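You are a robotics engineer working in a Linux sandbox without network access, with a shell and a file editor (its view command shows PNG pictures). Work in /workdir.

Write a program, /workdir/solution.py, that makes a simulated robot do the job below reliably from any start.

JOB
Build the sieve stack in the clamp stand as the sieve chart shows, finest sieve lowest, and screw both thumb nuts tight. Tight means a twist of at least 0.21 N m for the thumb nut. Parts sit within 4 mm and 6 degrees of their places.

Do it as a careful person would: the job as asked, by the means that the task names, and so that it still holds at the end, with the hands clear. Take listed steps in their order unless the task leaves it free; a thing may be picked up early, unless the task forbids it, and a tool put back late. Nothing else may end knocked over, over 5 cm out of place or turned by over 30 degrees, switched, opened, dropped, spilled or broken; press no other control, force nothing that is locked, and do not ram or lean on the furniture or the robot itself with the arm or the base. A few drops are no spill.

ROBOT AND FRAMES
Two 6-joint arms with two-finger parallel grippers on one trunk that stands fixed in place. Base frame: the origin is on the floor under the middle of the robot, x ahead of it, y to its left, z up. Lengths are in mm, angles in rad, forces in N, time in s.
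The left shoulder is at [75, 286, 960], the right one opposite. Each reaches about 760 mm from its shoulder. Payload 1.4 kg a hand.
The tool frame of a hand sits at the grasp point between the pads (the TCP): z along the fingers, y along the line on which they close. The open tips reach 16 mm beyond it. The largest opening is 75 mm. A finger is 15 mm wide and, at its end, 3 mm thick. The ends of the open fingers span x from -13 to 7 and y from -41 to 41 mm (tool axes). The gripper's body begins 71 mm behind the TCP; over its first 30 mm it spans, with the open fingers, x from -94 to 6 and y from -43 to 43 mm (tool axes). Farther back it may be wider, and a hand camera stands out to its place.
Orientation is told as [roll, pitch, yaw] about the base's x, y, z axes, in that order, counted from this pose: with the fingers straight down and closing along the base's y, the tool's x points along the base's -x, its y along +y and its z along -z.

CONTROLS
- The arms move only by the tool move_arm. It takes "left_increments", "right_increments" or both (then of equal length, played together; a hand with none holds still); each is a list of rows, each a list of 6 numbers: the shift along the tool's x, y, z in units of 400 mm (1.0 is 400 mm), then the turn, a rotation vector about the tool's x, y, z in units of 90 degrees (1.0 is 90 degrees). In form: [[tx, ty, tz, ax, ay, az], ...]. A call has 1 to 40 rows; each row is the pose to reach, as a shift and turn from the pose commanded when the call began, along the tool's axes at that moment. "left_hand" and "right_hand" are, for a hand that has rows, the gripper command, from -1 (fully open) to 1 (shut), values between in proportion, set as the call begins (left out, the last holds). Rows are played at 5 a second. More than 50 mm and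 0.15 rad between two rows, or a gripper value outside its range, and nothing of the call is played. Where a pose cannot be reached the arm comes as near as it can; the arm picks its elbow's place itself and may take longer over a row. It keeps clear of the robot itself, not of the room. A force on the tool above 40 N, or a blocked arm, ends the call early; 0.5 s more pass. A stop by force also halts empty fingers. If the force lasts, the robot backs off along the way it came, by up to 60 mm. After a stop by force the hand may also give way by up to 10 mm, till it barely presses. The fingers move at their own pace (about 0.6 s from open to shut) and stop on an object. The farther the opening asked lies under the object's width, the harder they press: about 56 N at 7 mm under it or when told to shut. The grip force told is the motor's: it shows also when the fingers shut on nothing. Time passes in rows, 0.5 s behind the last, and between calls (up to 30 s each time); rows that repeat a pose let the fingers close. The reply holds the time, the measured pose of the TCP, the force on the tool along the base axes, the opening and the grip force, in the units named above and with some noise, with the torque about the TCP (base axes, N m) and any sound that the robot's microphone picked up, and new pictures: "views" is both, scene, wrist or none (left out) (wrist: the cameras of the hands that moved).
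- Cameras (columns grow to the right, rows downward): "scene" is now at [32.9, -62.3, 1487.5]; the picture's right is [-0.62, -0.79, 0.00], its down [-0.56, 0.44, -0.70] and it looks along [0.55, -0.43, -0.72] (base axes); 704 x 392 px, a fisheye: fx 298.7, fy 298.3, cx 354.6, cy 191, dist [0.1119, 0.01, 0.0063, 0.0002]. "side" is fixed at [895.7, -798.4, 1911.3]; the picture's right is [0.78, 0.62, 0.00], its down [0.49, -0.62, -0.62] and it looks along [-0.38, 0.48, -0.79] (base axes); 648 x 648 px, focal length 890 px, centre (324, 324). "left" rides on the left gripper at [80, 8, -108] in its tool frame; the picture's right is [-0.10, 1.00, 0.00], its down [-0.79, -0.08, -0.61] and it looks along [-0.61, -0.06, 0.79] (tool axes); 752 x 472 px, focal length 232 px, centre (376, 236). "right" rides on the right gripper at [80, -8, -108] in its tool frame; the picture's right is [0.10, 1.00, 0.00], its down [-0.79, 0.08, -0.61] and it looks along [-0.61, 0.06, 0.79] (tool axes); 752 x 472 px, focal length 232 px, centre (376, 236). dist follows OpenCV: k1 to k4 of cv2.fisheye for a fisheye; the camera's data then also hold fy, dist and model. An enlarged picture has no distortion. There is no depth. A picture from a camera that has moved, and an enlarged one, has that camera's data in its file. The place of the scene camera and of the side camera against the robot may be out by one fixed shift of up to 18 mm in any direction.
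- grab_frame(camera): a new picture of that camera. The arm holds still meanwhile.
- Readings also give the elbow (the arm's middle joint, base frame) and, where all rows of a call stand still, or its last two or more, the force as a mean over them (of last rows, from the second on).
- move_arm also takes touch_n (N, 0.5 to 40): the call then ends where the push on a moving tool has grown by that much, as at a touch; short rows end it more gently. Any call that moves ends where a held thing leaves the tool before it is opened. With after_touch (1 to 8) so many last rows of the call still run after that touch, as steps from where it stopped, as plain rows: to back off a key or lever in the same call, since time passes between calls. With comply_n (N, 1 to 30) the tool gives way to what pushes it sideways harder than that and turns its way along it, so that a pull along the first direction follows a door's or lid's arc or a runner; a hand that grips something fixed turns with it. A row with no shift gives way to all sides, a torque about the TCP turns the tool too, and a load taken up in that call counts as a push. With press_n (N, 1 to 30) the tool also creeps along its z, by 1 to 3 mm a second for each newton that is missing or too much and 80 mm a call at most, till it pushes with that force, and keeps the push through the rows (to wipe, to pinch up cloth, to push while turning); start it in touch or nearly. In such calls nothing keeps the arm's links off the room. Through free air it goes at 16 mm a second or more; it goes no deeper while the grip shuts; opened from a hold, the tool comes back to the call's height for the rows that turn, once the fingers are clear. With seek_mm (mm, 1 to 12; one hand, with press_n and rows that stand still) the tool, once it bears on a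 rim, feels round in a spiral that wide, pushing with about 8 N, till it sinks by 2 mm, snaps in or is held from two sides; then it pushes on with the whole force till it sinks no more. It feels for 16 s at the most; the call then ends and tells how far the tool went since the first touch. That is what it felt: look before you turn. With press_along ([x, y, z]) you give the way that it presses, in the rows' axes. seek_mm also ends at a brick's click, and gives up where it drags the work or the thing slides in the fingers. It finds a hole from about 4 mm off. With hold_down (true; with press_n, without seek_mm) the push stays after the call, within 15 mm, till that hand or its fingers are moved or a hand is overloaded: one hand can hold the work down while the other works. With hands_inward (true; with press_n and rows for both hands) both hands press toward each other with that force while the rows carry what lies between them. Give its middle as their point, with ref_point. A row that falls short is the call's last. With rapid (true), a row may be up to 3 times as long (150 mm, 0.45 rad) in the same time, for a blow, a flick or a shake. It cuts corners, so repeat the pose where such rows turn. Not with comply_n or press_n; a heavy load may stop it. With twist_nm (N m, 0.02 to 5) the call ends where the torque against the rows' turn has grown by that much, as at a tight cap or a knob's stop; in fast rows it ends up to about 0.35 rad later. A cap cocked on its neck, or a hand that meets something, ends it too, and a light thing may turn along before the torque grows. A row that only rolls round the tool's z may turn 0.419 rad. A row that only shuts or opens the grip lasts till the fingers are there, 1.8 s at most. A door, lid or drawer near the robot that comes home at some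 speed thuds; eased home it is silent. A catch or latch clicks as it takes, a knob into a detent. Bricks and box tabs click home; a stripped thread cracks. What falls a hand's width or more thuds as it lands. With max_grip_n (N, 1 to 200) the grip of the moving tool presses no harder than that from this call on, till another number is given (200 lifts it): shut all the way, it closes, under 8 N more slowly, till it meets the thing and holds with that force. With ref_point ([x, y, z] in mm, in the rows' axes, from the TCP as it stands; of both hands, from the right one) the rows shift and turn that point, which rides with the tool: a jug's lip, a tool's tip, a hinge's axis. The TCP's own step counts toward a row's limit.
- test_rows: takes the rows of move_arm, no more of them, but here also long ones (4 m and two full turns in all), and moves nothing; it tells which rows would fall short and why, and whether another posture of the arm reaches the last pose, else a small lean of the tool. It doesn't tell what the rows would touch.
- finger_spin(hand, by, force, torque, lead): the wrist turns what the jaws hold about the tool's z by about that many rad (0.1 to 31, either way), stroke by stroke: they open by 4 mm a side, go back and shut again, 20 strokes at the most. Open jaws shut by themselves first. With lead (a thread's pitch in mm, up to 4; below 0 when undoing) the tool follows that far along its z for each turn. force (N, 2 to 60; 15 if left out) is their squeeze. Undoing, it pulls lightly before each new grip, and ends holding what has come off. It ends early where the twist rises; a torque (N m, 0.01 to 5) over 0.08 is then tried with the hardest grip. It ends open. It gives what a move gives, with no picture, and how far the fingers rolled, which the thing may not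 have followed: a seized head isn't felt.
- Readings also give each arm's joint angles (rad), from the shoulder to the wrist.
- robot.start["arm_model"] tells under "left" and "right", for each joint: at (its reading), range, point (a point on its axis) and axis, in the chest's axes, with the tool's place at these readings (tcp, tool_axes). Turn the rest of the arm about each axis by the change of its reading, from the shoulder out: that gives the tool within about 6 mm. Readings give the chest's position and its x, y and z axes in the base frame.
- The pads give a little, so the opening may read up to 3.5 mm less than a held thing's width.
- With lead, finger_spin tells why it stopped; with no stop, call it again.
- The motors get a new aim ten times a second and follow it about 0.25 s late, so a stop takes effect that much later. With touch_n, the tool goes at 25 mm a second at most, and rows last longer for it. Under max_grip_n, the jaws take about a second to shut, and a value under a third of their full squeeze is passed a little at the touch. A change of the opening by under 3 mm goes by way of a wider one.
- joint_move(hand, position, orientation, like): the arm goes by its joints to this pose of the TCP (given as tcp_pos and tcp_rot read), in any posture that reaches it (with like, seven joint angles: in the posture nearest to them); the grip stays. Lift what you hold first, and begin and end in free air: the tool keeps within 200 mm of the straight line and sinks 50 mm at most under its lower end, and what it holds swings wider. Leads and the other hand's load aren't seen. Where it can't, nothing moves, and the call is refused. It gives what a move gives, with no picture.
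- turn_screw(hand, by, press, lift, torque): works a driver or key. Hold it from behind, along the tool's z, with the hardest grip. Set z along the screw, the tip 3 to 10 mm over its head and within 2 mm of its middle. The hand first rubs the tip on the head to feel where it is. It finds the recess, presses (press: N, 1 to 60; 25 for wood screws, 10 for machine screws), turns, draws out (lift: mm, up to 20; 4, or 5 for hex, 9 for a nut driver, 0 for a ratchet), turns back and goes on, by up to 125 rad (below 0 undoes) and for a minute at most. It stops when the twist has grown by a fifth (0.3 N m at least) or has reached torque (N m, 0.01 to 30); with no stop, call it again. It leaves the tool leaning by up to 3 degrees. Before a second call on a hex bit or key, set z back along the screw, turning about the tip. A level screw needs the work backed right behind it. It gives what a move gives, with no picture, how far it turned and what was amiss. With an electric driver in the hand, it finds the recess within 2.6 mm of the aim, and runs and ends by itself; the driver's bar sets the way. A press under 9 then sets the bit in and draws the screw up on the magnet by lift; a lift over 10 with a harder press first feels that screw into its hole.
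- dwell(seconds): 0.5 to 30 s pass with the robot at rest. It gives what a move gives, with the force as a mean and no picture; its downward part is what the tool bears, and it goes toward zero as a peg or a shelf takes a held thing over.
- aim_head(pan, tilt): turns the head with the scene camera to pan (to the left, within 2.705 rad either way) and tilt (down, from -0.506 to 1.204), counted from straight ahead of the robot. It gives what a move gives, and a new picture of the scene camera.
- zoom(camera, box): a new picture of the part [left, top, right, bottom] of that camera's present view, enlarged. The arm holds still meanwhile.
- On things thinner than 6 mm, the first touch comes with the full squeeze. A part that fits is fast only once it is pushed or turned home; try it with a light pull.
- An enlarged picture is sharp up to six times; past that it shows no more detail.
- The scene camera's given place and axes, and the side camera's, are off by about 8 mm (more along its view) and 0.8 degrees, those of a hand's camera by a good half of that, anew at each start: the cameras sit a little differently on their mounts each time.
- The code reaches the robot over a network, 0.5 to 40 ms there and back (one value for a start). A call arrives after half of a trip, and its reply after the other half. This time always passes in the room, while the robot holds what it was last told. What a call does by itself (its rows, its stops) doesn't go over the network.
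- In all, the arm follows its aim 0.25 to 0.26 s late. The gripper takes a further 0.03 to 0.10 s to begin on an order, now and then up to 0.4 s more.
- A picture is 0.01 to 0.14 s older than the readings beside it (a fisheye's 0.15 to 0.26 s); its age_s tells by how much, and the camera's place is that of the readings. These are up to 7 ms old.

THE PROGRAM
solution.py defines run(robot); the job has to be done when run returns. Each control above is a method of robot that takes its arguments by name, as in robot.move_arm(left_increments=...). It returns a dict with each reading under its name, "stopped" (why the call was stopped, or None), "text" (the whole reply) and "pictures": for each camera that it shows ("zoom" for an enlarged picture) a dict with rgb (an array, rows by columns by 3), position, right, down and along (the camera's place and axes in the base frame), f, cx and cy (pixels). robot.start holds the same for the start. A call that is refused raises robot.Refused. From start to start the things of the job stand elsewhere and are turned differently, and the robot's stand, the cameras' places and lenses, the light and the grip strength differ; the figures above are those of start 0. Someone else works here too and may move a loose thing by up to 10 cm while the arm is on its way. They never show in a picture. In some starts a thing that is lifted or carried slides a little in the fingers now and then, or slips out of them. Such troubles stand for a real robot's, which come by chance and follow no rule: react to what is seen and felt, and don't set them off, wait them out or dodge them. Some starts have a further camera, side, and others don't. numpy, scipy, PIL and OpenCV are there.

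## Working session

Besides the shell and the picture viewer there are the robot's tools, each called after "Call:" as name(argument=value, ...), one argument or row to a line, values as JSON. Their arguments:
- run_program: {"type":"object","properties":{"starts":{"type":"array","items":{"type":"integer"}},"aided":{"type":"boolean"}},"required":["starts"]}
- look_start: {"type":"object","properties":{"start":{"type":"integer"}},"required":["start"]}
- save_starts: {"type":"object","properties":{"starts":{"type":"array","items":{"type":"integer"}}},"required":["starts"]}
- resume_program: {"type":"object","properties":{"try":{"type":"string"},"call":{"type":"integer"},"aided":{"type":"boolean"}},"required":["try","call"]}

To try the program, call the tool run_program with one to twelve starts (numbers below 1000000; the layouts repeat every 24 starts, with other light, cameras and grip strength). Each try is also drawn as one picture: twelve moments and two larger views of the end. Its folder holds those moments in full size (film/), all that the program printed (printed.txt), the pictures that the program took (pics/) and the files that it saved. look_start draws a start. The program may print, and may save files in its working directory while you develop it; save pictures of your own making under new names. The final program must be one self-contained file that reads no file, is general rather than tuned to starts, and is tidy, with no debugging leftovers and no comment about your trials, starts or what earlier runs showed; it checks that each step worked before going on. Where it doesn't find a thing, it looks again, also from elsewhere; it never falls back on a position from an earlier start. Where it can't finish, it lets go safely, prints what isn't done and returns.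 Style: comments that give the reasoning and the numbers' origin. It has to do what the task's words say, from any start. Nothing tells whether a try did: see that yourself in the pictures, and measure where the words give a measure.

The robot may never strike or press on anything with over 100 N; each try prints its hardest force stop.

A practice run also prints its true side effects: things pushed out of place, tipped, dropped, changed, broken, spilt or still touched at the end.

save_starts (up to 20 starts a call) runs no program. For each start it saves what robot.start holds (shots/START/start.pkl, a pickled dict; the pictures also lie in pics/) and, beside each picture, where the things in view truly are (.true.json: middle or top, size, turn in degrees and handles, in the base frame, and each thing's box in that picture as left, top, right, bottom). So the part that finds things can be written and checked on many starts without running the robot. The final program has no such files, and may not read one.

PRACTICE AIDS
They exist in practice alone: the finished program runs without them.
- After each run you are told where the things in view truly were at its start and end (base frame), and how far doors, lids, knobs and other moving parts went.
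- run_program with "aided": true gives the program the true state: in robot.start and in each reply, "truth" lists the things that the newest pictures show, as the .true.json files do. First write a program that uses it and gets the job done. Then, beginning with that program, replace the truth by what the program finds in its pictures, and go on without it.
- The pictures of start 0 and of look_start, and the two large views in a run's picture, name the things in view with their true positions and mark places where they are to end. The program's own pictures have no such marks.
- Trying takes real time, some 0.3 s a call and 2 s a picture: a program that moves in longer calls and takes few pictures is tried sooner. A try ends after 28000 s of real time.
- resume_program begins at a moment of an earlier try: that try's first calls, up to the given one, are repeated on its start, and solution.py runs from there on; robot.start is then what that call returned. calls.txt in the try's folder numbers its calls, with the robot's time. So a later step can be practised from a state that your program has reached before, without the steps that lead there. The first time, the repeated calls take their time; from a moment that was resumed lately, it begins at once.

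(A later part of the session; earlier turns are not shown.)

```bash
cd /workdir && cat src/e_arm.py; cat dev/v.py
```

```text
# ---------------------------------------------------------------------------
# The arms: reach, clearance, moves and the hand's camera.
# ---------------------------------------------------------------------------

# Link lengths from robot.start["arm_model"]: the first joint's place, then the
# offset to the shoulder, upper arm, cranked forearm, wrist, hand, and the TCP
# beside the hand's axis.
ARM_BASE = np.array([60.0, 300.0, 960.0])
SHOULDER, UPPER_ARM, FOREARM, CRANK = 20.0, 264.0, np.hypot(245, 60), np.arctan2(60, 245)
WRIST, HAND, TCP_ASIDE = 73.95, 166.4, 44.0
JOINT_LIMITS = np.array([(-1.53, 2.06), (0.0, 3.05), (-1.536, 1.536), (-1.536, 1.536), (-2.06, 2.06)])
WIDEST = 75.0


def reach_margin(base, pose):
    """How far, in mm, a pose lies inside the arm's range; a joint's 0.01 rad counts as 1 mm."""
    position, axes = pose
    wrist = position - HAND * axes[:, 2] - TCP_ASIDE * axes[:, 0] - base
    out = unit(flat(wrist))
    across = np.cross(Z, out)
    link = unit(axes[:, 2] - (axes[:, 2] @ across) * across)
    x, z = (wrist - WRIST * link) @ out - SHOULDER, (wrist - WRIST * link)[2]
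    bend = np.arccos(np.clip((x * x + z * z - UPPER_ARM ** 2 - FOREARM ** 2) / (2 * UPPER_ARM * FOREARM), -1, 1))
    lift = np.arctan2(x, z) - np.arctan2(FOREARM * np.sin(bend), UPPER_ARM + FOREARM * np.cos(bend))
    unrolled = np.cross(across, link)
    joints = np.array([lift, bend + CRANK, wrap(np.arctan2(link @ out, link[2]) - lift - bend - CRANK),
                       np.arcsin(np.clip(axes[:, 2] @ across, -1, 1)),
                       np.arctan2(np.cross(unrolled, axes[:, 0]) @ axes[:, 2], unrolled @ axes[:, 0])])
    room = np.minimum(joints - JOINT_LIMITS[:, 0], JOINT_LIMITS[:, 1] - joints).min()
    return min(UPPER_ARM + FOREARM - np.hypot(x, z), 100 * room)


@functools.cache
def hand_balls(side, gap):
    """Balls (x, y, z, radius) in the tool frame that cover the hand; the camera comes first."""
    balls = [(92, 9 * side, -122, 15)] + [(x, side * x / 10, -126, 8) for x in range(0, 80, 12)]
    balls += [(x, y, -86, 15) for x in (-79, -55, -33, -9) for y in (-28, 0, 28)]
    balls += [(-TCP_ASIDE, 0, z, 36) for z in (-125, -155, -185, -215)]
    backs, depths, thicknesses = np.array(FINGER[4:0:-1]).T
    for z in range(-65, 17, 9):
        back, thick = np.interp(z, depths, backs), np.interp(z, depths, thicknesses)
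        balls += [(x, s * (gap / 2 + y), z, 0.5) for x in np.linspace(back, 7, int(2.7 - back / 10))
                  for y in (0, thick) for s in (-1, 1)]
    return np.array(balls)


def posts_of(parts):
    """Upright cylinders (x, y, top, radius) that cover these parts."""
    return np.array([(*(p.pose[0] + p.pose[1] @ (x, y, top)), radius)
                     for p in parts for x, y, radius, top in p.shape.posts]).reshape(-1, 4)


def between(a, b, step=20.0, angle=0.1):
    """Evenly spaced poses after a, up to b."""
    rotation = turn_vector(b[1] @ a[1].T)
    n = int(max(norm(b[0] - a[0]) / step, norm(rotation) / angle)) + 1
    return [(a[0] + (b[0] - a[0]) * k / n, turn(rotation * k / n) @ a[1]) for k in range(1, n + 1)]


def moved(pose, shift):
    return pose[0] + shift, pose[1]


def heading(axes):
    """The yaw of a hand."""
    return bearing(np.cross(axes[:, 1], Z))


class Arm:
    """One arm with its hand and camera. Poses are in the frame in which the parts were
    found; the readings differ from it by offset and skew, which the camera keeps up to date."""

    def __init__(self, robot, name):
        self.robot, self.name = robot, name
        self.side = 1 if name == "left" else -1
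        self.base = ARM_BASE * (1, self.side, 1)
        self.offset, self.skew = np.zeros(3), LEVEL
        self.mount = np.zeros(3), LEVEL
        self.held = self.hold = None  # the part in the hand, and its pose in the tool frame
        self.read(robot.start)
        self.aim = self.reading
        self.opening = WIDEST
        self.camera = View.of(robot.start["pictures"][name], inverse(self.reading))

    def read(self, reply):
        self.reading = (np.array(reply[self.name + "_tcp_pos"], float),
                        Rotation.from_euler("xyz", reply[self.name + "_tcp_rot"]).as_matrix() @ FINGERS_DOWN)
        self.gap = reply[self.name + "_finger_gap"]
        self.torque = reply[self.name + "_wrist_torque"][2]

    @property
    def pose(self):
        return self.reading[0] - self.offset, self.reading[1] @ self.skew

    def as_read(self, pose):
        return pose[0] + self.offset, pose[1] @ self.skew.T

    def reach(self, poses):
        return min(reach_margin(self.base, self.as_read(pose)) for pose in poses)

    def clearances(self, poses, gap, posts, bench, load=None):
        """For each pose, how far the hand and its load (shape, hold) stay from the
        posts, and the camera, which hangs under a tilted hand, from the bench."""
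        balls = hand_balls(self.side, round(gap))
        if load:
            rim = [(*compose(load[1], (x * X + y * Y + radius * ahead(a), LEVEL))[0], 2)
                   for x, y, radius, _ in load[0].posts for a in np.arange(0, 2 * np.pi, 8 / radius)]
            balls = np.r_[balls, rim]
        found = []
        for position, axes in poses:
            at = position + balls[:, :3] @ axes.T
            aside = norm(at[:, None, :2] - posts[:, :2]) - posts[:, 3]
            over = at[:, None, 2] - posts[:, 2]
            apart = np.where((aside > 0) & (over > 0), np.hypot(aside, over), np.maximum(aside, over))
            found.append((apart - balls[:, 3:]).min(initial=at[0, 2] - balls[0, 3] - bench))
        return np.array(found)

    def play(self, aims, opening=None, **options):
        """Command these poses, one a row. Returns why the arm stopped, if it did."""
        if opening is not None:
            self.opening = opening
            options[self.name + "_hand"] = 1 - 2 * opening / WIDEST
        for first in range(0, len(aims), 40):
            steps = [compose(inverse(self.aim), aim) for aim in aims[first:first + 40]]
            options[self.name + "_increments"] = [np.r_[shift / 400, turn_vector(axes) / (90 * DEG)].tolist()
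                                                  for shift, axes in steps]
            reply = self.robot.move_arm(**options)
            self.read(reply)
            short = any("out of reach" in key for key in reply)
            # After a stop the robot takes the pose that it got to as its command.
            self.aim = self.reading if reply["stopped"] or short else aims[first + len(steps) - 1]
            if DEBUG and (short or reply["stopped"]): print("   !!", short, reply["stopped"])
            if reply["stopped"]:
                return reply["stopped"]
        return None

    def move(self, *poses, opening=None, step=25.0):
        """Go through these poses in straight lines, and check that the hand got there."""
        aims = [self.aim]
        for pose in poses:
            aims += between(aims[-1], self.as_read(pose), step, 0.11)
        stopped = self.play(aims[1:] + aims[-1:], opening)
        if stopped or norm(self.pose[0] - poses[-1][0]) > 25:
            raise Trouble(f"the {self.name} arm stopped short ({stopped or 'out of reach'})")

    def set_opening(self, opening, force=200):
        self.play([self.aim] * 3, opening, max_grip_n=force)

    def nudge(self, goal, gain=0.9):
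        """Add what the hand still lacks to its command: the joints stick within 3 or 4 mm."""
        position, axes = self.as_read(goal)
        rotation = turn_vector(axes @ self.reading[1].T)
        aim = self.aim[0] + gain * (position - self.reading[0]), turn(0.5 * rotation) @ self.aim[1]
        stopped = self.play(between(self.aim, aim, 12.0, 0.08) + [aim] * 2)
        if stopped:
            raise Trouble(f"the {self.name} arm stopped short ({stopped})")

    def settle(self, goal, aside=1.0, up=2.0, tries=5):
        """Bring the hand within these distances of goal."""
        for _ in range(tries):
            lack = goal[0] - self.pose[0]
            if norm(lack[:2]) < aside and abs(lack[2]) < up and norm(turn_vector(goal[1] @ self.pose[1].T)) < 1.2 * DEG:
                break
            self.nudge(goal)

    def lower(self, goal, step):
        """Sink to goal in steps, keeping over it. Ends early where the command has gone
        12 mm down with the hand left behind: more than friction explains, and under 15 N."""
        behind = 0.0
        for _ in range(40):
            above = (self.pose[0] - goal[0])[2]
            if above < 0.6 or behind > 12:
                break
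            down = min(step, max(above, 1.5))
            self.nudge(moved(goal, (above - down / 0.9) * Z))
            behind = max(0.0, behind + down - (above - (self.pose[0] - goal[0])[2]))
        if DEBUG: print("   lower", self.pose[0] - goal[0], round(behind, 1), _)

    def route(self, goal, posts, bench):
        """Poses that lead to goal: straight if that is free, else drawn back or lifted on the way."""
        start = self.pose
        load = self.held and (self.held.shape, self.hold)
        gap = max(self.gap, self.opening)

        def drawn(pose, back, up):
            return moved(pose, up * Z - back * unit(flat(pose[0] - self.base)))

        high = max(start[0][2], goal[0][2])
        middle = between(start, goal, norm(goal[0] - start[0]) * 0.6 + 1e-6, 9)[0]
        routes = [[goal], [moved(start, (high - start[0][2]) * Z), moved(goal, (high - goal[0][2]) * Z), goal]]
        for back, up in itertools.product((0, 50, 100, 150, 200, -50), (0, 40, 80)):
            routes += [[drawn(middle, back, up), goal], [drawn(start, back, up), goal], [drawn(goal, back, up), goal],
                       [drawn(start, back, up), drawn(goal, back, up), goal]]
        wanted = min(25, self.clearances([start, goal], gap, posts, bench, load).min() - 2)
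        best, most = None, min(6, wanted - 2)
        for route in routes:
            poses = [p for a, b in itertools.pairwise([start, *route]) for p in between(a, b)]
            if self.reach(poses) > min(3, self.reach([start, goal]) - 1):
                free = self.clearances(poses, gap, posts, bench, load).min()
                if free > most:
                    best, most = route, free
                if free > wanted:
                    break
        if best is None or self.reach([goal]) < 0:
            raise Trouble(f"the {self.name} arm has no free way")
        return best

    def view(self, points, margin):
        """An enlarged picture that shows these points with margin mm around them."""
        to_camera = compose(self.mount, inverse(self.pose))
        points = to_camera[0] + points @ to_camera[1].T
        pixels = self.camera.pixels(points)
        size = np.array(self.camera.rgb.shape[1::-1])
        border = margin * self.camera.f / np.median((points - self.camera.eye) @ self.camera.axes[:, 2])
        low, high = np.maximum(pixels.min(0) - border, 0), np.minimum(pixels.max(0) + border, size)
        half = size / 2 * np.clip(((high - low) / size).max(), 1 / 6, 0.9)
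        middle = np.clip((low + high) / 2, half + 1, size - half - 1)
        box = np.r_[middle - half, middle + half].round().astype(int).tolist()
        picture = self.robot.zoom(camera=self.name, box=box)["pictures"]["zoom"]
        view = View.of(picture)
        # The picture's own camera pose is the freshest reading of the arm.
        self.reading = compose((view.eye, view.axes), inverse((self.camera.eye, self.camera.axes)))
        self.place_view(view)
        return view

    def place_view(self, view):
        view.eye, view.axes = compose(compose(self.pose, inverse(self.mount)), (self.camera.eye, self.camera.axes))

    def calibrate_camera(self):
        """The camera sits up to 15 mm from where it is told; the open fingertips show where."""
        self.mount = np.zeros(3), LEVEL
        tips = self.pose[0] + np.array([(7, 45, 16), (-18, -45, -12)]) @ self.pose[1].T
        fit = locate([self.view(tips, 20)], FINGERTIPS, self.pose, 20, 0.5 * DEG, 0.5 * DEG, grain=0.5)
        if DEBUG: print("mount", self.name, compose(inverse(self.pose), fit.pose)[0], round(fit.support, 2))
        if fit.support > 0.75:
            self.mount = compose(inverse(self.pose), fit.pose)
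        return fit.support > 0.75

    def in_the_way(self):
        """What rides with the hand and hides things from its camera."""
        load = [(self.held.shape, compose(self.pose, self.hold))] if self.held else []
        return [(fingers(self.gap), self.pose)] + load

    def correct(self, seen, true):
        """Take it that a thing seen at one pose truly has the other: the hand is off by as much."""
        position, axes = compose(compose(true, inverse(seen)), self.pose)
        self.offset, self.skew = self.reading[0] - position, self.reading[1].T @ axes


import sys,glob,json,pickle,time,os
from PIL import Image
for _f in sorted(glob.glob('/workdir/src/*.py')): exec(compile(open(_f).read(),_f,'exec'))
np.set_printoptions(precision=2,suppress=True,linewidth=170)
def pf(r,n): return glob.glob(f'/workdir/runs/{r}*/pics/{n:03d}_*.png')[0] if '_' not in r else glob.glob(f'/workdir/runs/{r}/pics/{n:03d}_*.png')[0]
def lp(f):
    p=json.load(open(f[:-4]+'.json')); p['rgb']=np.array(Image.open(f).convert('RGB')); return p
def reading(r,h): return np.array(r[h+'_tcp_pos'],float),Rotation.from_euler('xyz',r[h+'_tcp_rot']).as_matrix()@FINGERS_DOWN
def handpics(run):
    d=glob.glob(f'/workdir/runs/{run}*')[0] if '_' not in run else '/workdir/runs/'+run
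    L=pickle.load(open(d+'/log.pkl','rb')); F=[(f,json.load(open(f[:-4]+'.json'))) for f in sorted(glob.glob(d+'/pics/*.png'))]; last=None
    for n,k,r,t in L:
        if 'left_tcp_pos' in r: last=r
        if n in('zoom','grab_frame') and k['camera'] in('left','right'):
            m=list(r['pictures'].values())[0]
            f=[f for f,j in F if np.allclose(j['position'],m['position'],atol=.06) and abs(j['f']-m['f'])<.1 and abs(j['cx']-m['cx'])<.1]
            if f and last: yield f[0],k['camera'],last,r.get('truth')
def draw(view,items,im=None,s=1):
    im=cv2.resize(view.rgb.astype(np.uint8),None,fx=s,fy=s,interpolation=cv2.INTER_CUBIC) if im is None else im
    for shape,pose,others,col in items:
        P,T=shape.edges(pose,view.eye,others); px,_=view.outline(pose,P,T)
        for u,v in (px[view.shows(px)]+.5)*s-.5: cv2.circle(im,(int(round(u)),int(round(v))),1,col,-1)
    return im
def tile(ims,out='/tmp/s.png',nc=3):
    w=max(i.shape[1] for i in ims);h=max(i.shape[0] for i in ims);nc=min(nc,len(ims));nr=(len(ims)+nc-1)//nc
    W=np.zeros((h*nr,w*nc,3),np.uint8)
    for k,i in enumerate(ims): W[h*(k//nc):h*(k//nc)+i.shape[0],w*(k%nc):w*(k%nc)+i.shape[1]]=i if i.ndim==3 else i[...,None]
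    Image.fromarray(W).save(out)
def around(view,im,P,w,h,s=1,flip=True):
    u,v=((view.pixels(P)+.5)*s).astype(int); u=int(np.clip(u,w//2,im.shape[1]-w//2)); v=int(np.clip(v,h//2,im.shape[0]-h//2))
    c=im[max(v-h//2,0):v+h//2,max(u-w//2,0):u+w//2]; return np.ascontiguousarray(c[::-1,::-1] if flip else c)
def tpose(t): return np.array([*t['centre'][:2],t['centre'][2]-t['size'][2]/2],float),turn(Z*t['yaw']*DEG)
```

```bash
cd /workdir && cat dev/tsurvey.py; cat dev/lay.py; time python3 dev/tsurvey.py 2>&1 | cut -c1-220 | tail -30; python3 dev/lay.py | cut -c1-250 | head -30
```

```text
exec(open('/workdir/dev/v.py').read())
sys.path.insert(0,'/workdir/dev'); from lay import layout
np.set_printoptions(legacy='1.25')
ims=[]
for s in (1,3,5,7,9,12,14,17,18,22):
    DEBUG=s in(1,12)
    F=sorted(glob.glob(f'runs/014_start{s}/pics/*zoom.png'))[2:]
    t0=time.time(); T=[View.of(lp(f)) for f in F]; parts,b=find_parts(T); dt=time.time()-t0
    TT=pickle.load(open(f'runs/014_start{s}/log.pkl','rb'))[-1][2]['truth']; TT=TT+[t for t in layout(s) if t['name']=='clamp stand']
    names=list(BANDS)+['lid','bar','sleeve','sleeve','nut','nut','stand']; E=[];bad=[]
    for t,n in zip(TT,names):
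        c=[p.pose[0]-tpose(t)[0] for p in parts if p.name==n]
        if c and min(map(norm,c))<45: E.append(min(c,key=norm))
        else: bad.append(n)
    print('\n'*DEBUG,s,len(parts),round(b,1),'err',np.mean(E,0),np.abs(E-np.mean(E,0)).max(0),bad,[round(bearing(p.pose[1][:,0])/DEG,1) for p in parts if p.shape is STAND],round(dt,1))
    if s in(1,12):
        v=plan_view(T,b); im=draw(v,[(p.shape,p.pose,(),(0,255,255)) for p in parts],s=2); ims.append(around(v,im,[p for p in parts if p.shape is STAND][0].pose[0]-[40,50,0],900,760,2,False))
tile(ims,nc=2)
import json,glob,numpy as np
def layout(s):
    out=[]
    for f in sorted(glob.glob(f'/workdir/shots/{s}/pics/*.true.json')):
        for t in json.load(open(f))['things']:
            if not any(t['name']==o['name'] and t['centre']==o['centre'] for o in out): out.append(t)
    return out
if __name__=='__main__':
    for s in range(24):
        L=layout(s)
        if s+24<40: L+= [t for t in layout(s+24) if not any(t['name']==o['name'] and np.hypot(*(np.array(t['centre'])-o['centre'])[:2])<15 for o in L)] if 0 else []
        g=lambda n:[(int(t['centre'][0]),int(t['centre'][1])) for t in L if n in t['name']]
        print(s,'ST',g('clamp stand'),'bar',g('bar'),[t['yaw'] for t in L if 'bar' in t['name']],'lid',g('lid'),'nut',g('nut'),'slv',g('sleeve'),'pan',g('pan'),'sv',g('test sieve'))
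sieve [(0.76, 1), (0.75, 1), (0.74, 1), (0.73, 1), (0.71, 1), (0.67, 1), (0.63, 1), (0.47, 1), (0.45, 1), (0.42, 1)]
stand [(0.59, 1), (0.59, 1), (0.59, 1), (0.59, 1)]
bar [(0.78, 1), (0.78, 1), (0.39, 1), (0.34, 1)]
lid [(0.68, 1), (0.55, 0), (0.52, 0), (0.51, 0)]
nut [(0.75, 1), (0.69, 1), (0.54, 0), (0.52, 0), (0.5, 1)]
sleeve [(0.86, 1), (0.78, 1), (0.56, 0), (0.48, 0), (0.39, 0)]

 1 14 785.8 err [-4.03 13.27 10.86] [2.16 1.57 0.43] [] [89.2] 5.3
 3 14 790.9 err [14.75  3.   15.96] [2.41 2.18 0.43] [] [90.3] 5.1
 5 14 775.3 err [12.47 10.58  0.33] [2.62 1.5  0.43] [] [90.2] 5.1
 7 14 786.8 err [11.17  3.78 11.89] [3.98 4.17 0.42] [] [91.2] 5.0
 9 14 782.0 err [ 7.73 18.87  7.12] [5.18 3.07 0.43] [] [90.9] 5.1
sieve [(0.76, 1), (0.74, 1), (0.73, 1), (0.67, 1), (0.67, 1), (0.66, 1), (0.65, 1), (0.42, 1), (0.34, 1), (0.31, 1)]
stand [(0.63, 1), (0.63, 1), (0.61, 1), (0.6, 1)]
bar [(0.65, 1), (0.65, 1), (0.38, 1), (0.32, 1)]
lid [(0.65, 1), (0.51, 0), (0.49, 0), (0.47, 0)]
nut [(0.72, 1), (0.65, 1), (0.51, 0), (0.48, 0), (0.48, 1)]
sleeve [(0.81, 1), (0.74, 1), (0.45, 1), (0.39, 0), (0.36, 1)]

 12 14 782.6 err [13.51  4.47  7.71] [1.71 2.83 0.43] [] [90.5] 5.3
 14 14 781.8 err [0.14 0.79 6.84] [6.16 4.39 0.43] [] [90.9] 5.1
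 17 14 764.2 err [ 10.86   3.11 -10.77] [3.38 3.15 0.42] [] [90.9] 5.0
 18 14 773.5 err [22.61 -7.37 -1.45] [2.24 2.71 0.43] [] [90.2] 5.1
 22 14 784.7 err [ 0.08 -0.69  9.8 ] [4.54 2.23 0.43] [] [88.7] 5.1
0 ST [(565, -140)] bar [(396, -223)] [-85.0] lid [(449, -494)] nut [(491, -290), (598, -370)] slv [(403, -387), (494, -4)] pan [(571, 13)] sv [(424, 1), (468, -374), (527, 103), (457, -93), (560, -290), (417, 94)]
1 ST [(515, -90)] bar [(362, -163)] [-90.0] lid [(384, -302)] nut [(362, -393), (412, -173)] slv [(448, -73), (430, -121)] pan [(481, 47)] sv [(371, 44), (491, -449), (473, 148), (372, -36), (503, -340), (367, 131)]
2 ST [(565, -90)] bar [(418, -194)] [-97.0] lid [(410, -324)] nut [(483, -271), (403, -397)] slv [(423, 53), (470, -168)] pan [(608, 46)] sv [(516, 44), (594, -392), (577, 159), (470, -69), (564, -280), (475, 131)]
3 ST [(465, 60)] bar [(310, -65)] [93.0] lid [(362, -254)] nut [(487, -274), (357, -178)] slv [(378, -3), (376, 44)] pan [(489, 188)] sv [(383, 203), (487, -175), (473, 277), (335, 112), (467, -78), (378, 295)]
4 ST [(515, 10)] bar [(372, -83)] [-92.0] lid [(371, -310)] nut [(438, -98), (532, -351)] slv [(448, -177), (367, -216)] pan [(509, 138)] sv [(406, 145), (546, -213), (543, 232), (396, 55), (516, -115), (447, 239)]
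5 ST [(465, 10)] bar [(315, -78)] [-90.0] lid [(321, -207)] nut [(369, -112), (393, -187)] slv [(481, 254), (326, -282)] pan [(473, 147)] sv [(323, 139), (420, -257), (408, 237), (348, 46), (470, -136), (310, 231)]
6 ST [(565, -90)] bar [(411, -184)] [-81.0] lid [(478, -453)] nut [(577, -313), (474, -163)] slv [(480, -114), (473, -352)] pan [(587, 48)] sv [(459, 46), (585, -386), (563, 140), (453, -53), (563, -218), (467, 129)]
7 ST [] bar [(417, -40)] [-86.0] lid [(423, -158)] nut [(487, 128), (493, -128)] slv [(489, 46), (498, -231)] pan [(563, 193)] sv [(411, 193), (591, -224), (575, 289), (565, -125), (428, -287), (434, 280)]
8 ST [(515, -90)] bar [(342, -223)] [-87.0] lid [(417, -264)] nut [(531, -328), (490, -428)] slv [(429, -140), (459, 42)] pan [(560, 35)] sv [(388, 47), (398, -360), (523, 121), (410, -36), (508, -215), (380, 138)]
9 ST [(565, -90)] bar [(426, -193)] [-103.0] lid [(408, -416)] nut [(448, -331), (515, -319)] slv [(491, -245), (577, -310)] pan [(573, 31)] sv [(436, 77), (572, -412), (576, 150), (430, -18), (573, -215), (397, 157)]
10 ST [(565, 10)] bar [(415, -82)] [-93.0] lid [(457, -224)] nut [(421, -310), (468, -116)] slv [(407, 105), (593, -200)] pan [(606, 137)] sv [(441, 163), (564, -275), (580, 219), (447, 38), (565, -131), (460, 250)]
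11 ST [] bar [(361, -144)] [-90.0] lid [(385, -268)] nut [(424, -205), (450, -266)] slv [(317, 133), (409, -342)] pan [(470, 90)] sv [(385, 97), (521, -321), (541, 180), (421, -18), (520, -177), (459, 196)]
12 ST [(615, 10)] bar [(501, -71)] [-58.0] lid [(489, -216)] nut [(557, -237), (542, -318)] slv [(416, -137), (540, 133)] pan [(612, 142)] sv [(434, 155), (620, -215), (613, 230), (482, 56), (612, -139), (523, 216)]
13 ST [(465, -90)] bar [(311, -196)] [-94.0] lid [(409, -451)] nut [(340, -332), (317, -386)] slv [(370, -115), (406, -358)] pan [(493, 47)] sv [(405, 48), (476, -316), (475, 136), (328, -40), (446, -221), (347, 140)]
14 ST [(515, -140)] bar [(359, -236)] [-92.0] lid [(417, -402)] nut [(350, 1), (414, -320)] slv [(344, -358), (420, -204)] pan [(532, -2)] sv [(415, 4), (518, -492), (542, 82), (399, -82), (514, -274), (456, 92)]
15 ST [(565, 10)] bar [(441, -111)] [-95.0] lid [(466, -335)] nut [(461, -238), (541, -351)] slv [(514, -99), (385, -242)] pan [(540, 145)] sv [(426, 145), (560, -215), (568, 228), (419, 63), (572, -120), (443, 224)]
16 ST [] bar [(363, -168)] [-84.0] lid [(375, -412)] nut [(516, -242), (336, -308)] slv [(331, 59), (476, -334)] pan [(513, 50)] sv [(406, 45), (538, -348), (525, 143), (403, -35), (445, -230), (418, 145)]
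17 ST [(565, 10)] bar [(506, -154)] [-93.0] lid [(438, -217)] nut [(537, -315), (477, -313)] slv [(513, 162), (527, -263)] pan [(576, 152)] sv [(445, 141), (574, -192), (556, 240), (415, 19), (433, -94), (461, 238)]
18 ST [(565, -90)] bar [(440, -226)] [176.0] lid [(451, -424)] nut [(403, -344), (497, 37)] slv [(502, -350), (502, -113)] pan [(562, 47)] sv [(435, 47), (575, -328), (569, 129), (431, -70), (566, -240), (415, 127)]
19 ST [(515, -140)] bar [(350, -213)] [-94.0] lid [(372, -394)] nut [(443, 69), (500, -453)] slv [(436, -197), (547, -472)] pan [(558, 4)] sv [(442, -5), (477, -354), (519, 96), (381, -93), (481, -270), (361, 82)]
20 ST [(515, -40)] bar [(360, -136)] [-89.0] lid [(405, -353)] nut [(410, -191), (551, -362)] slv [(367, 97), (407, -83)] pan [(558, 101)] sv [(456, 116), (448, -260), (559, 205), (391, 19), (506, -173), (364, 168)]
21 ST [(515, -90)] bar [(346, -230)] [-93.0] lid [(416, -265)] nut [(493, -264), (484, -209)] slv [(479, 43), (383, -124)] pan [(554, 51)] sv [(396, 41), (540, -405), (479, 145), (395, -64), (428, -403), (384, 157)]
22 ST [(565, -140)] bar [(401, -211)] [-83.0] lid [(487, -369)] nut [(589, -435), (391, -381)] slv [(562, -364), (482, -207)] pan [(502, -4)] sv [(407, -47), (455, -476), (545, 96), (471, -142), (575, -290), (456, 94)]
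23 ST [(515, 10)] bar [(371, -72)] [-96.0] lid [(338, -239)] nut [(419, -223), (473, -230)] slv [(459, 230), (436, -47)] pan [(524, 150)] sv [(393, 152), (459, -322), (565, 253), (396, 68), (514, -122), (386, 238)]
real	0m52.532s
user	0m52.738s
sys	0m0.381s
```

```bash
cd /workdir && cat dev/e9.py; cat dev/e6.py; ls runs
```

```text
def main(x):
    quiet(x)
    for h,s in(('left',1),('right',-1)):
        x.go(h,[170,450*s,1000],axes(54*D*s,0),gap=75,hold=2)
        hz(x,h,x.pose(h)[0]-10*Z,190)
    r=x.call('aim_head',pan=-0.12,tilt=0.95); pic=r['pictures']['scene']; T={}
    for X_ in(380,600):
        for Y in(300,40,-220,-480):
            u,v=proj(pic,[X_,Y,775]); r=x.zoomhand('scene',u,v,130)
    r=x.call('grab_frame',camera='scene'); TT=r['truth']
    S=np.array([t for t in TT if t['name']=='clamp stand'][0]['centre'])
    for h,s,names in(('right',-1,('sieve lid','thumb nut','spacer sleeve','clamp bar')),('left',1,('sieve pan','clamp stand'))):
        x.go(h,[S[0]-130,250*s,900],axes(0,40*D),gap=48)
        for nm in names:
            C=[t for t in TT if t['name']==nm]
            if not C: continue
            t=max(C,key=lambda t:t['centre'][1]*s); c=np.array(t['centre'])
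            y=np.arctan2(*(c-BASE[h])[1::-1]); P=np.array([c[0],c[1],838.])
            if nm=='clamp bar': y=((t['yaw']+45)%180-45)*D
            if nm=='clamp stand': y=-10*D; P+=[-50,0,30]; c[2]=800
            R=axes(y,40*D)
            if (ok(h,P,R) or 0)<5 or (nm!='clamp stand' and nm!='clamp bar' and abs(P[1]-S[1])<125 and P[0]>S[0]-70): continue
            if nm=='clamp bar' and P[0]>S[0]-100: continue
            x.go(h,[min(P[0],S[0]-130),P[1],900],R); x.go(h,P+[0,0,20],R); x.settle(h,P,R,1,hold=2); hz(x,h,c,400 if 'clamp' in nm else 300)
            x.go(h,[min(P[0],S[0]-130),P[1],900],R)
        x.go(h,[S[0]-200,300*s,950],axes(0,30*D))
Z=np.array([0,0,1.])
CAMP={'left':np.array([80,8,-108.]),'right':np.array([80,-8,-108.])}
def hz(x,h,P,w):
    p,R=x.pose(h); s=-1 if h=='left' else 1
    C=np.array([[.1*s,1,0],[-.79,.08*s,-.61],[-.61,.06*s,.79]]); d=C@(R.T@(np.array(P)-p)-CAMP[h])
    u,v=376+232*d[0]/d[2],236+232*d[1]/d[2]; hh=w*472/752
    u=np.clip(u,w/2+1,751-w/2); v=np.clip(v,hh/2+1,471-hh/2)
    return x.call('zoom',camera=h,box=[int(u-w/2),int(v-hh/2),int(u+w/2),int(v+hh/2)])
def carry(x,h,name,near,tilt,zt,g0,g1,goal,yawp,yaw=None,hover=9):
    x.call('grab_frame',camera='side')
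    for i in range(3):
        c=np.array(tr(x,name,near)['centre']); near=c
        y=np.arctan2(*(c-BASE[h])[1::-1]) if yaw is None else (tr(x,name,near)['yaw']%180)*D
        R=axes(y,tilt*D); P=np.array([c[0]-1,c[1]-1.5,zt])
        if i==0: x.go(h,[min(P[0],450),P[1],880],R,gap=g0)
        x.go(h,P+60*Z,R,hold=3); x.settle(h,P+32*Z,R,1,hold=2)
        if np.linalg.norm(tr(x,name,near)['centre']-c)<3: break
        print('moved',name); x.go(h,P+70*Z,R)
    hz(x,h,c,330)
    x.settle(h,P+12*Z,R,1,hold=2); x.settle(h,P,R,1,hold=2); hz(x,h,c,250)
    x.go(h,gap=g1,hold=5); rel(x,h,[0,0,55],hold=2)
    n=tr(x,name,x.pose(h)[0]); p,M=x.pose(h); print(x.n,name,'held',(n['centre']-p)@M,n['tilt'],x.last[h+'_finger_gap'],x.last[h+'_force'])
    R=axes(yawp*D,tilt*D); G=np.array(goal,float); zz=G[2]+zt-c[2]+25
    x.go(h,[min(P[0],460),P[1],x.cmd[h][0][2]]); x.go(h,[460,G[1]-15,x.cmd[h][0][2]],R); x.go(h,[470,G[1]-15,max(zz,850)],R); x.go(h,[G[0],G[1],zz],R,hold=3)
    x.call('grab_frame',camera=h)
    tservo(x,h,name,G,[18,hover+3,hover]); hz(x,h,G-12*Z,280)
    for dz in (6,4,2,0,-2,-4,-6):
        z0=tr(x,name,x.pose(h)[0])['centre'][2]; tservo(x,h,name,G,[dz])
        if dz<3 and tr(x,name,x.pose(h)[0])['centre'][2]==z0: break
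    print('   F',x.last[h+'_force'],x.last['stopped'])
    rel(x,h,[0,0,2]); x.go(h,gap=g0,hold=3); c=tr(x,name,x.pose(h)[0])['centre']; rel(x,h,[0,0,40],hold=2); hz(x,h,G-12*Z,330)
    t=tr(x,name,c); print(x.n,'placed',t['centre'],t['tilt'],t['foot_top_z'],'stand',tr(x,'clamp stand',c)['centre'],'t',x.last['t'])
    rel(x,h,[-100,-15,0]); return t
def main(x):
    h='right'; quiet(x)
    x.go('left',[230,450,1020],axes(30*D,0))
    x.go(h,[380,-300,900],axes(0,35*D))
    top=787+5
    for name,near in (('sieve pan',(571,13)),)+tuple(('test sieve',p) for p in ((424,1),(468,-374),(527,103),(457,-93),(560,-290),(417,94))):
        t=carry(x,h,name,np.array([*near,790.]),38,800,15,42,[565,-140,top+10] if name=='sieve pan' else [*t['centre'][:2],top+10],8)
        top=t['foot_top_z'][1]
    t=carry(x,h,'sieve lid',np.array([449,-494,786.]),38,801,50,0,[*t['centre'][:2],top+6],8); top=t['foot_top_z'][1]
    t=carry(x,h,'clamp bar',np.array([396,-223,781.]),42,794,50,0,[*t['centre'][:2],top+6],0,yaw=1)
002_start1
004_start0
005_start0
006_start0
007_start0
008_start0
009_start0
010_start0
011_start0
012_start0
013_start0
014_start1
014_start12
014_start14
014_start17
014_start18
014_start22
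014_start3
014_start5
014_start7
014_start9
```

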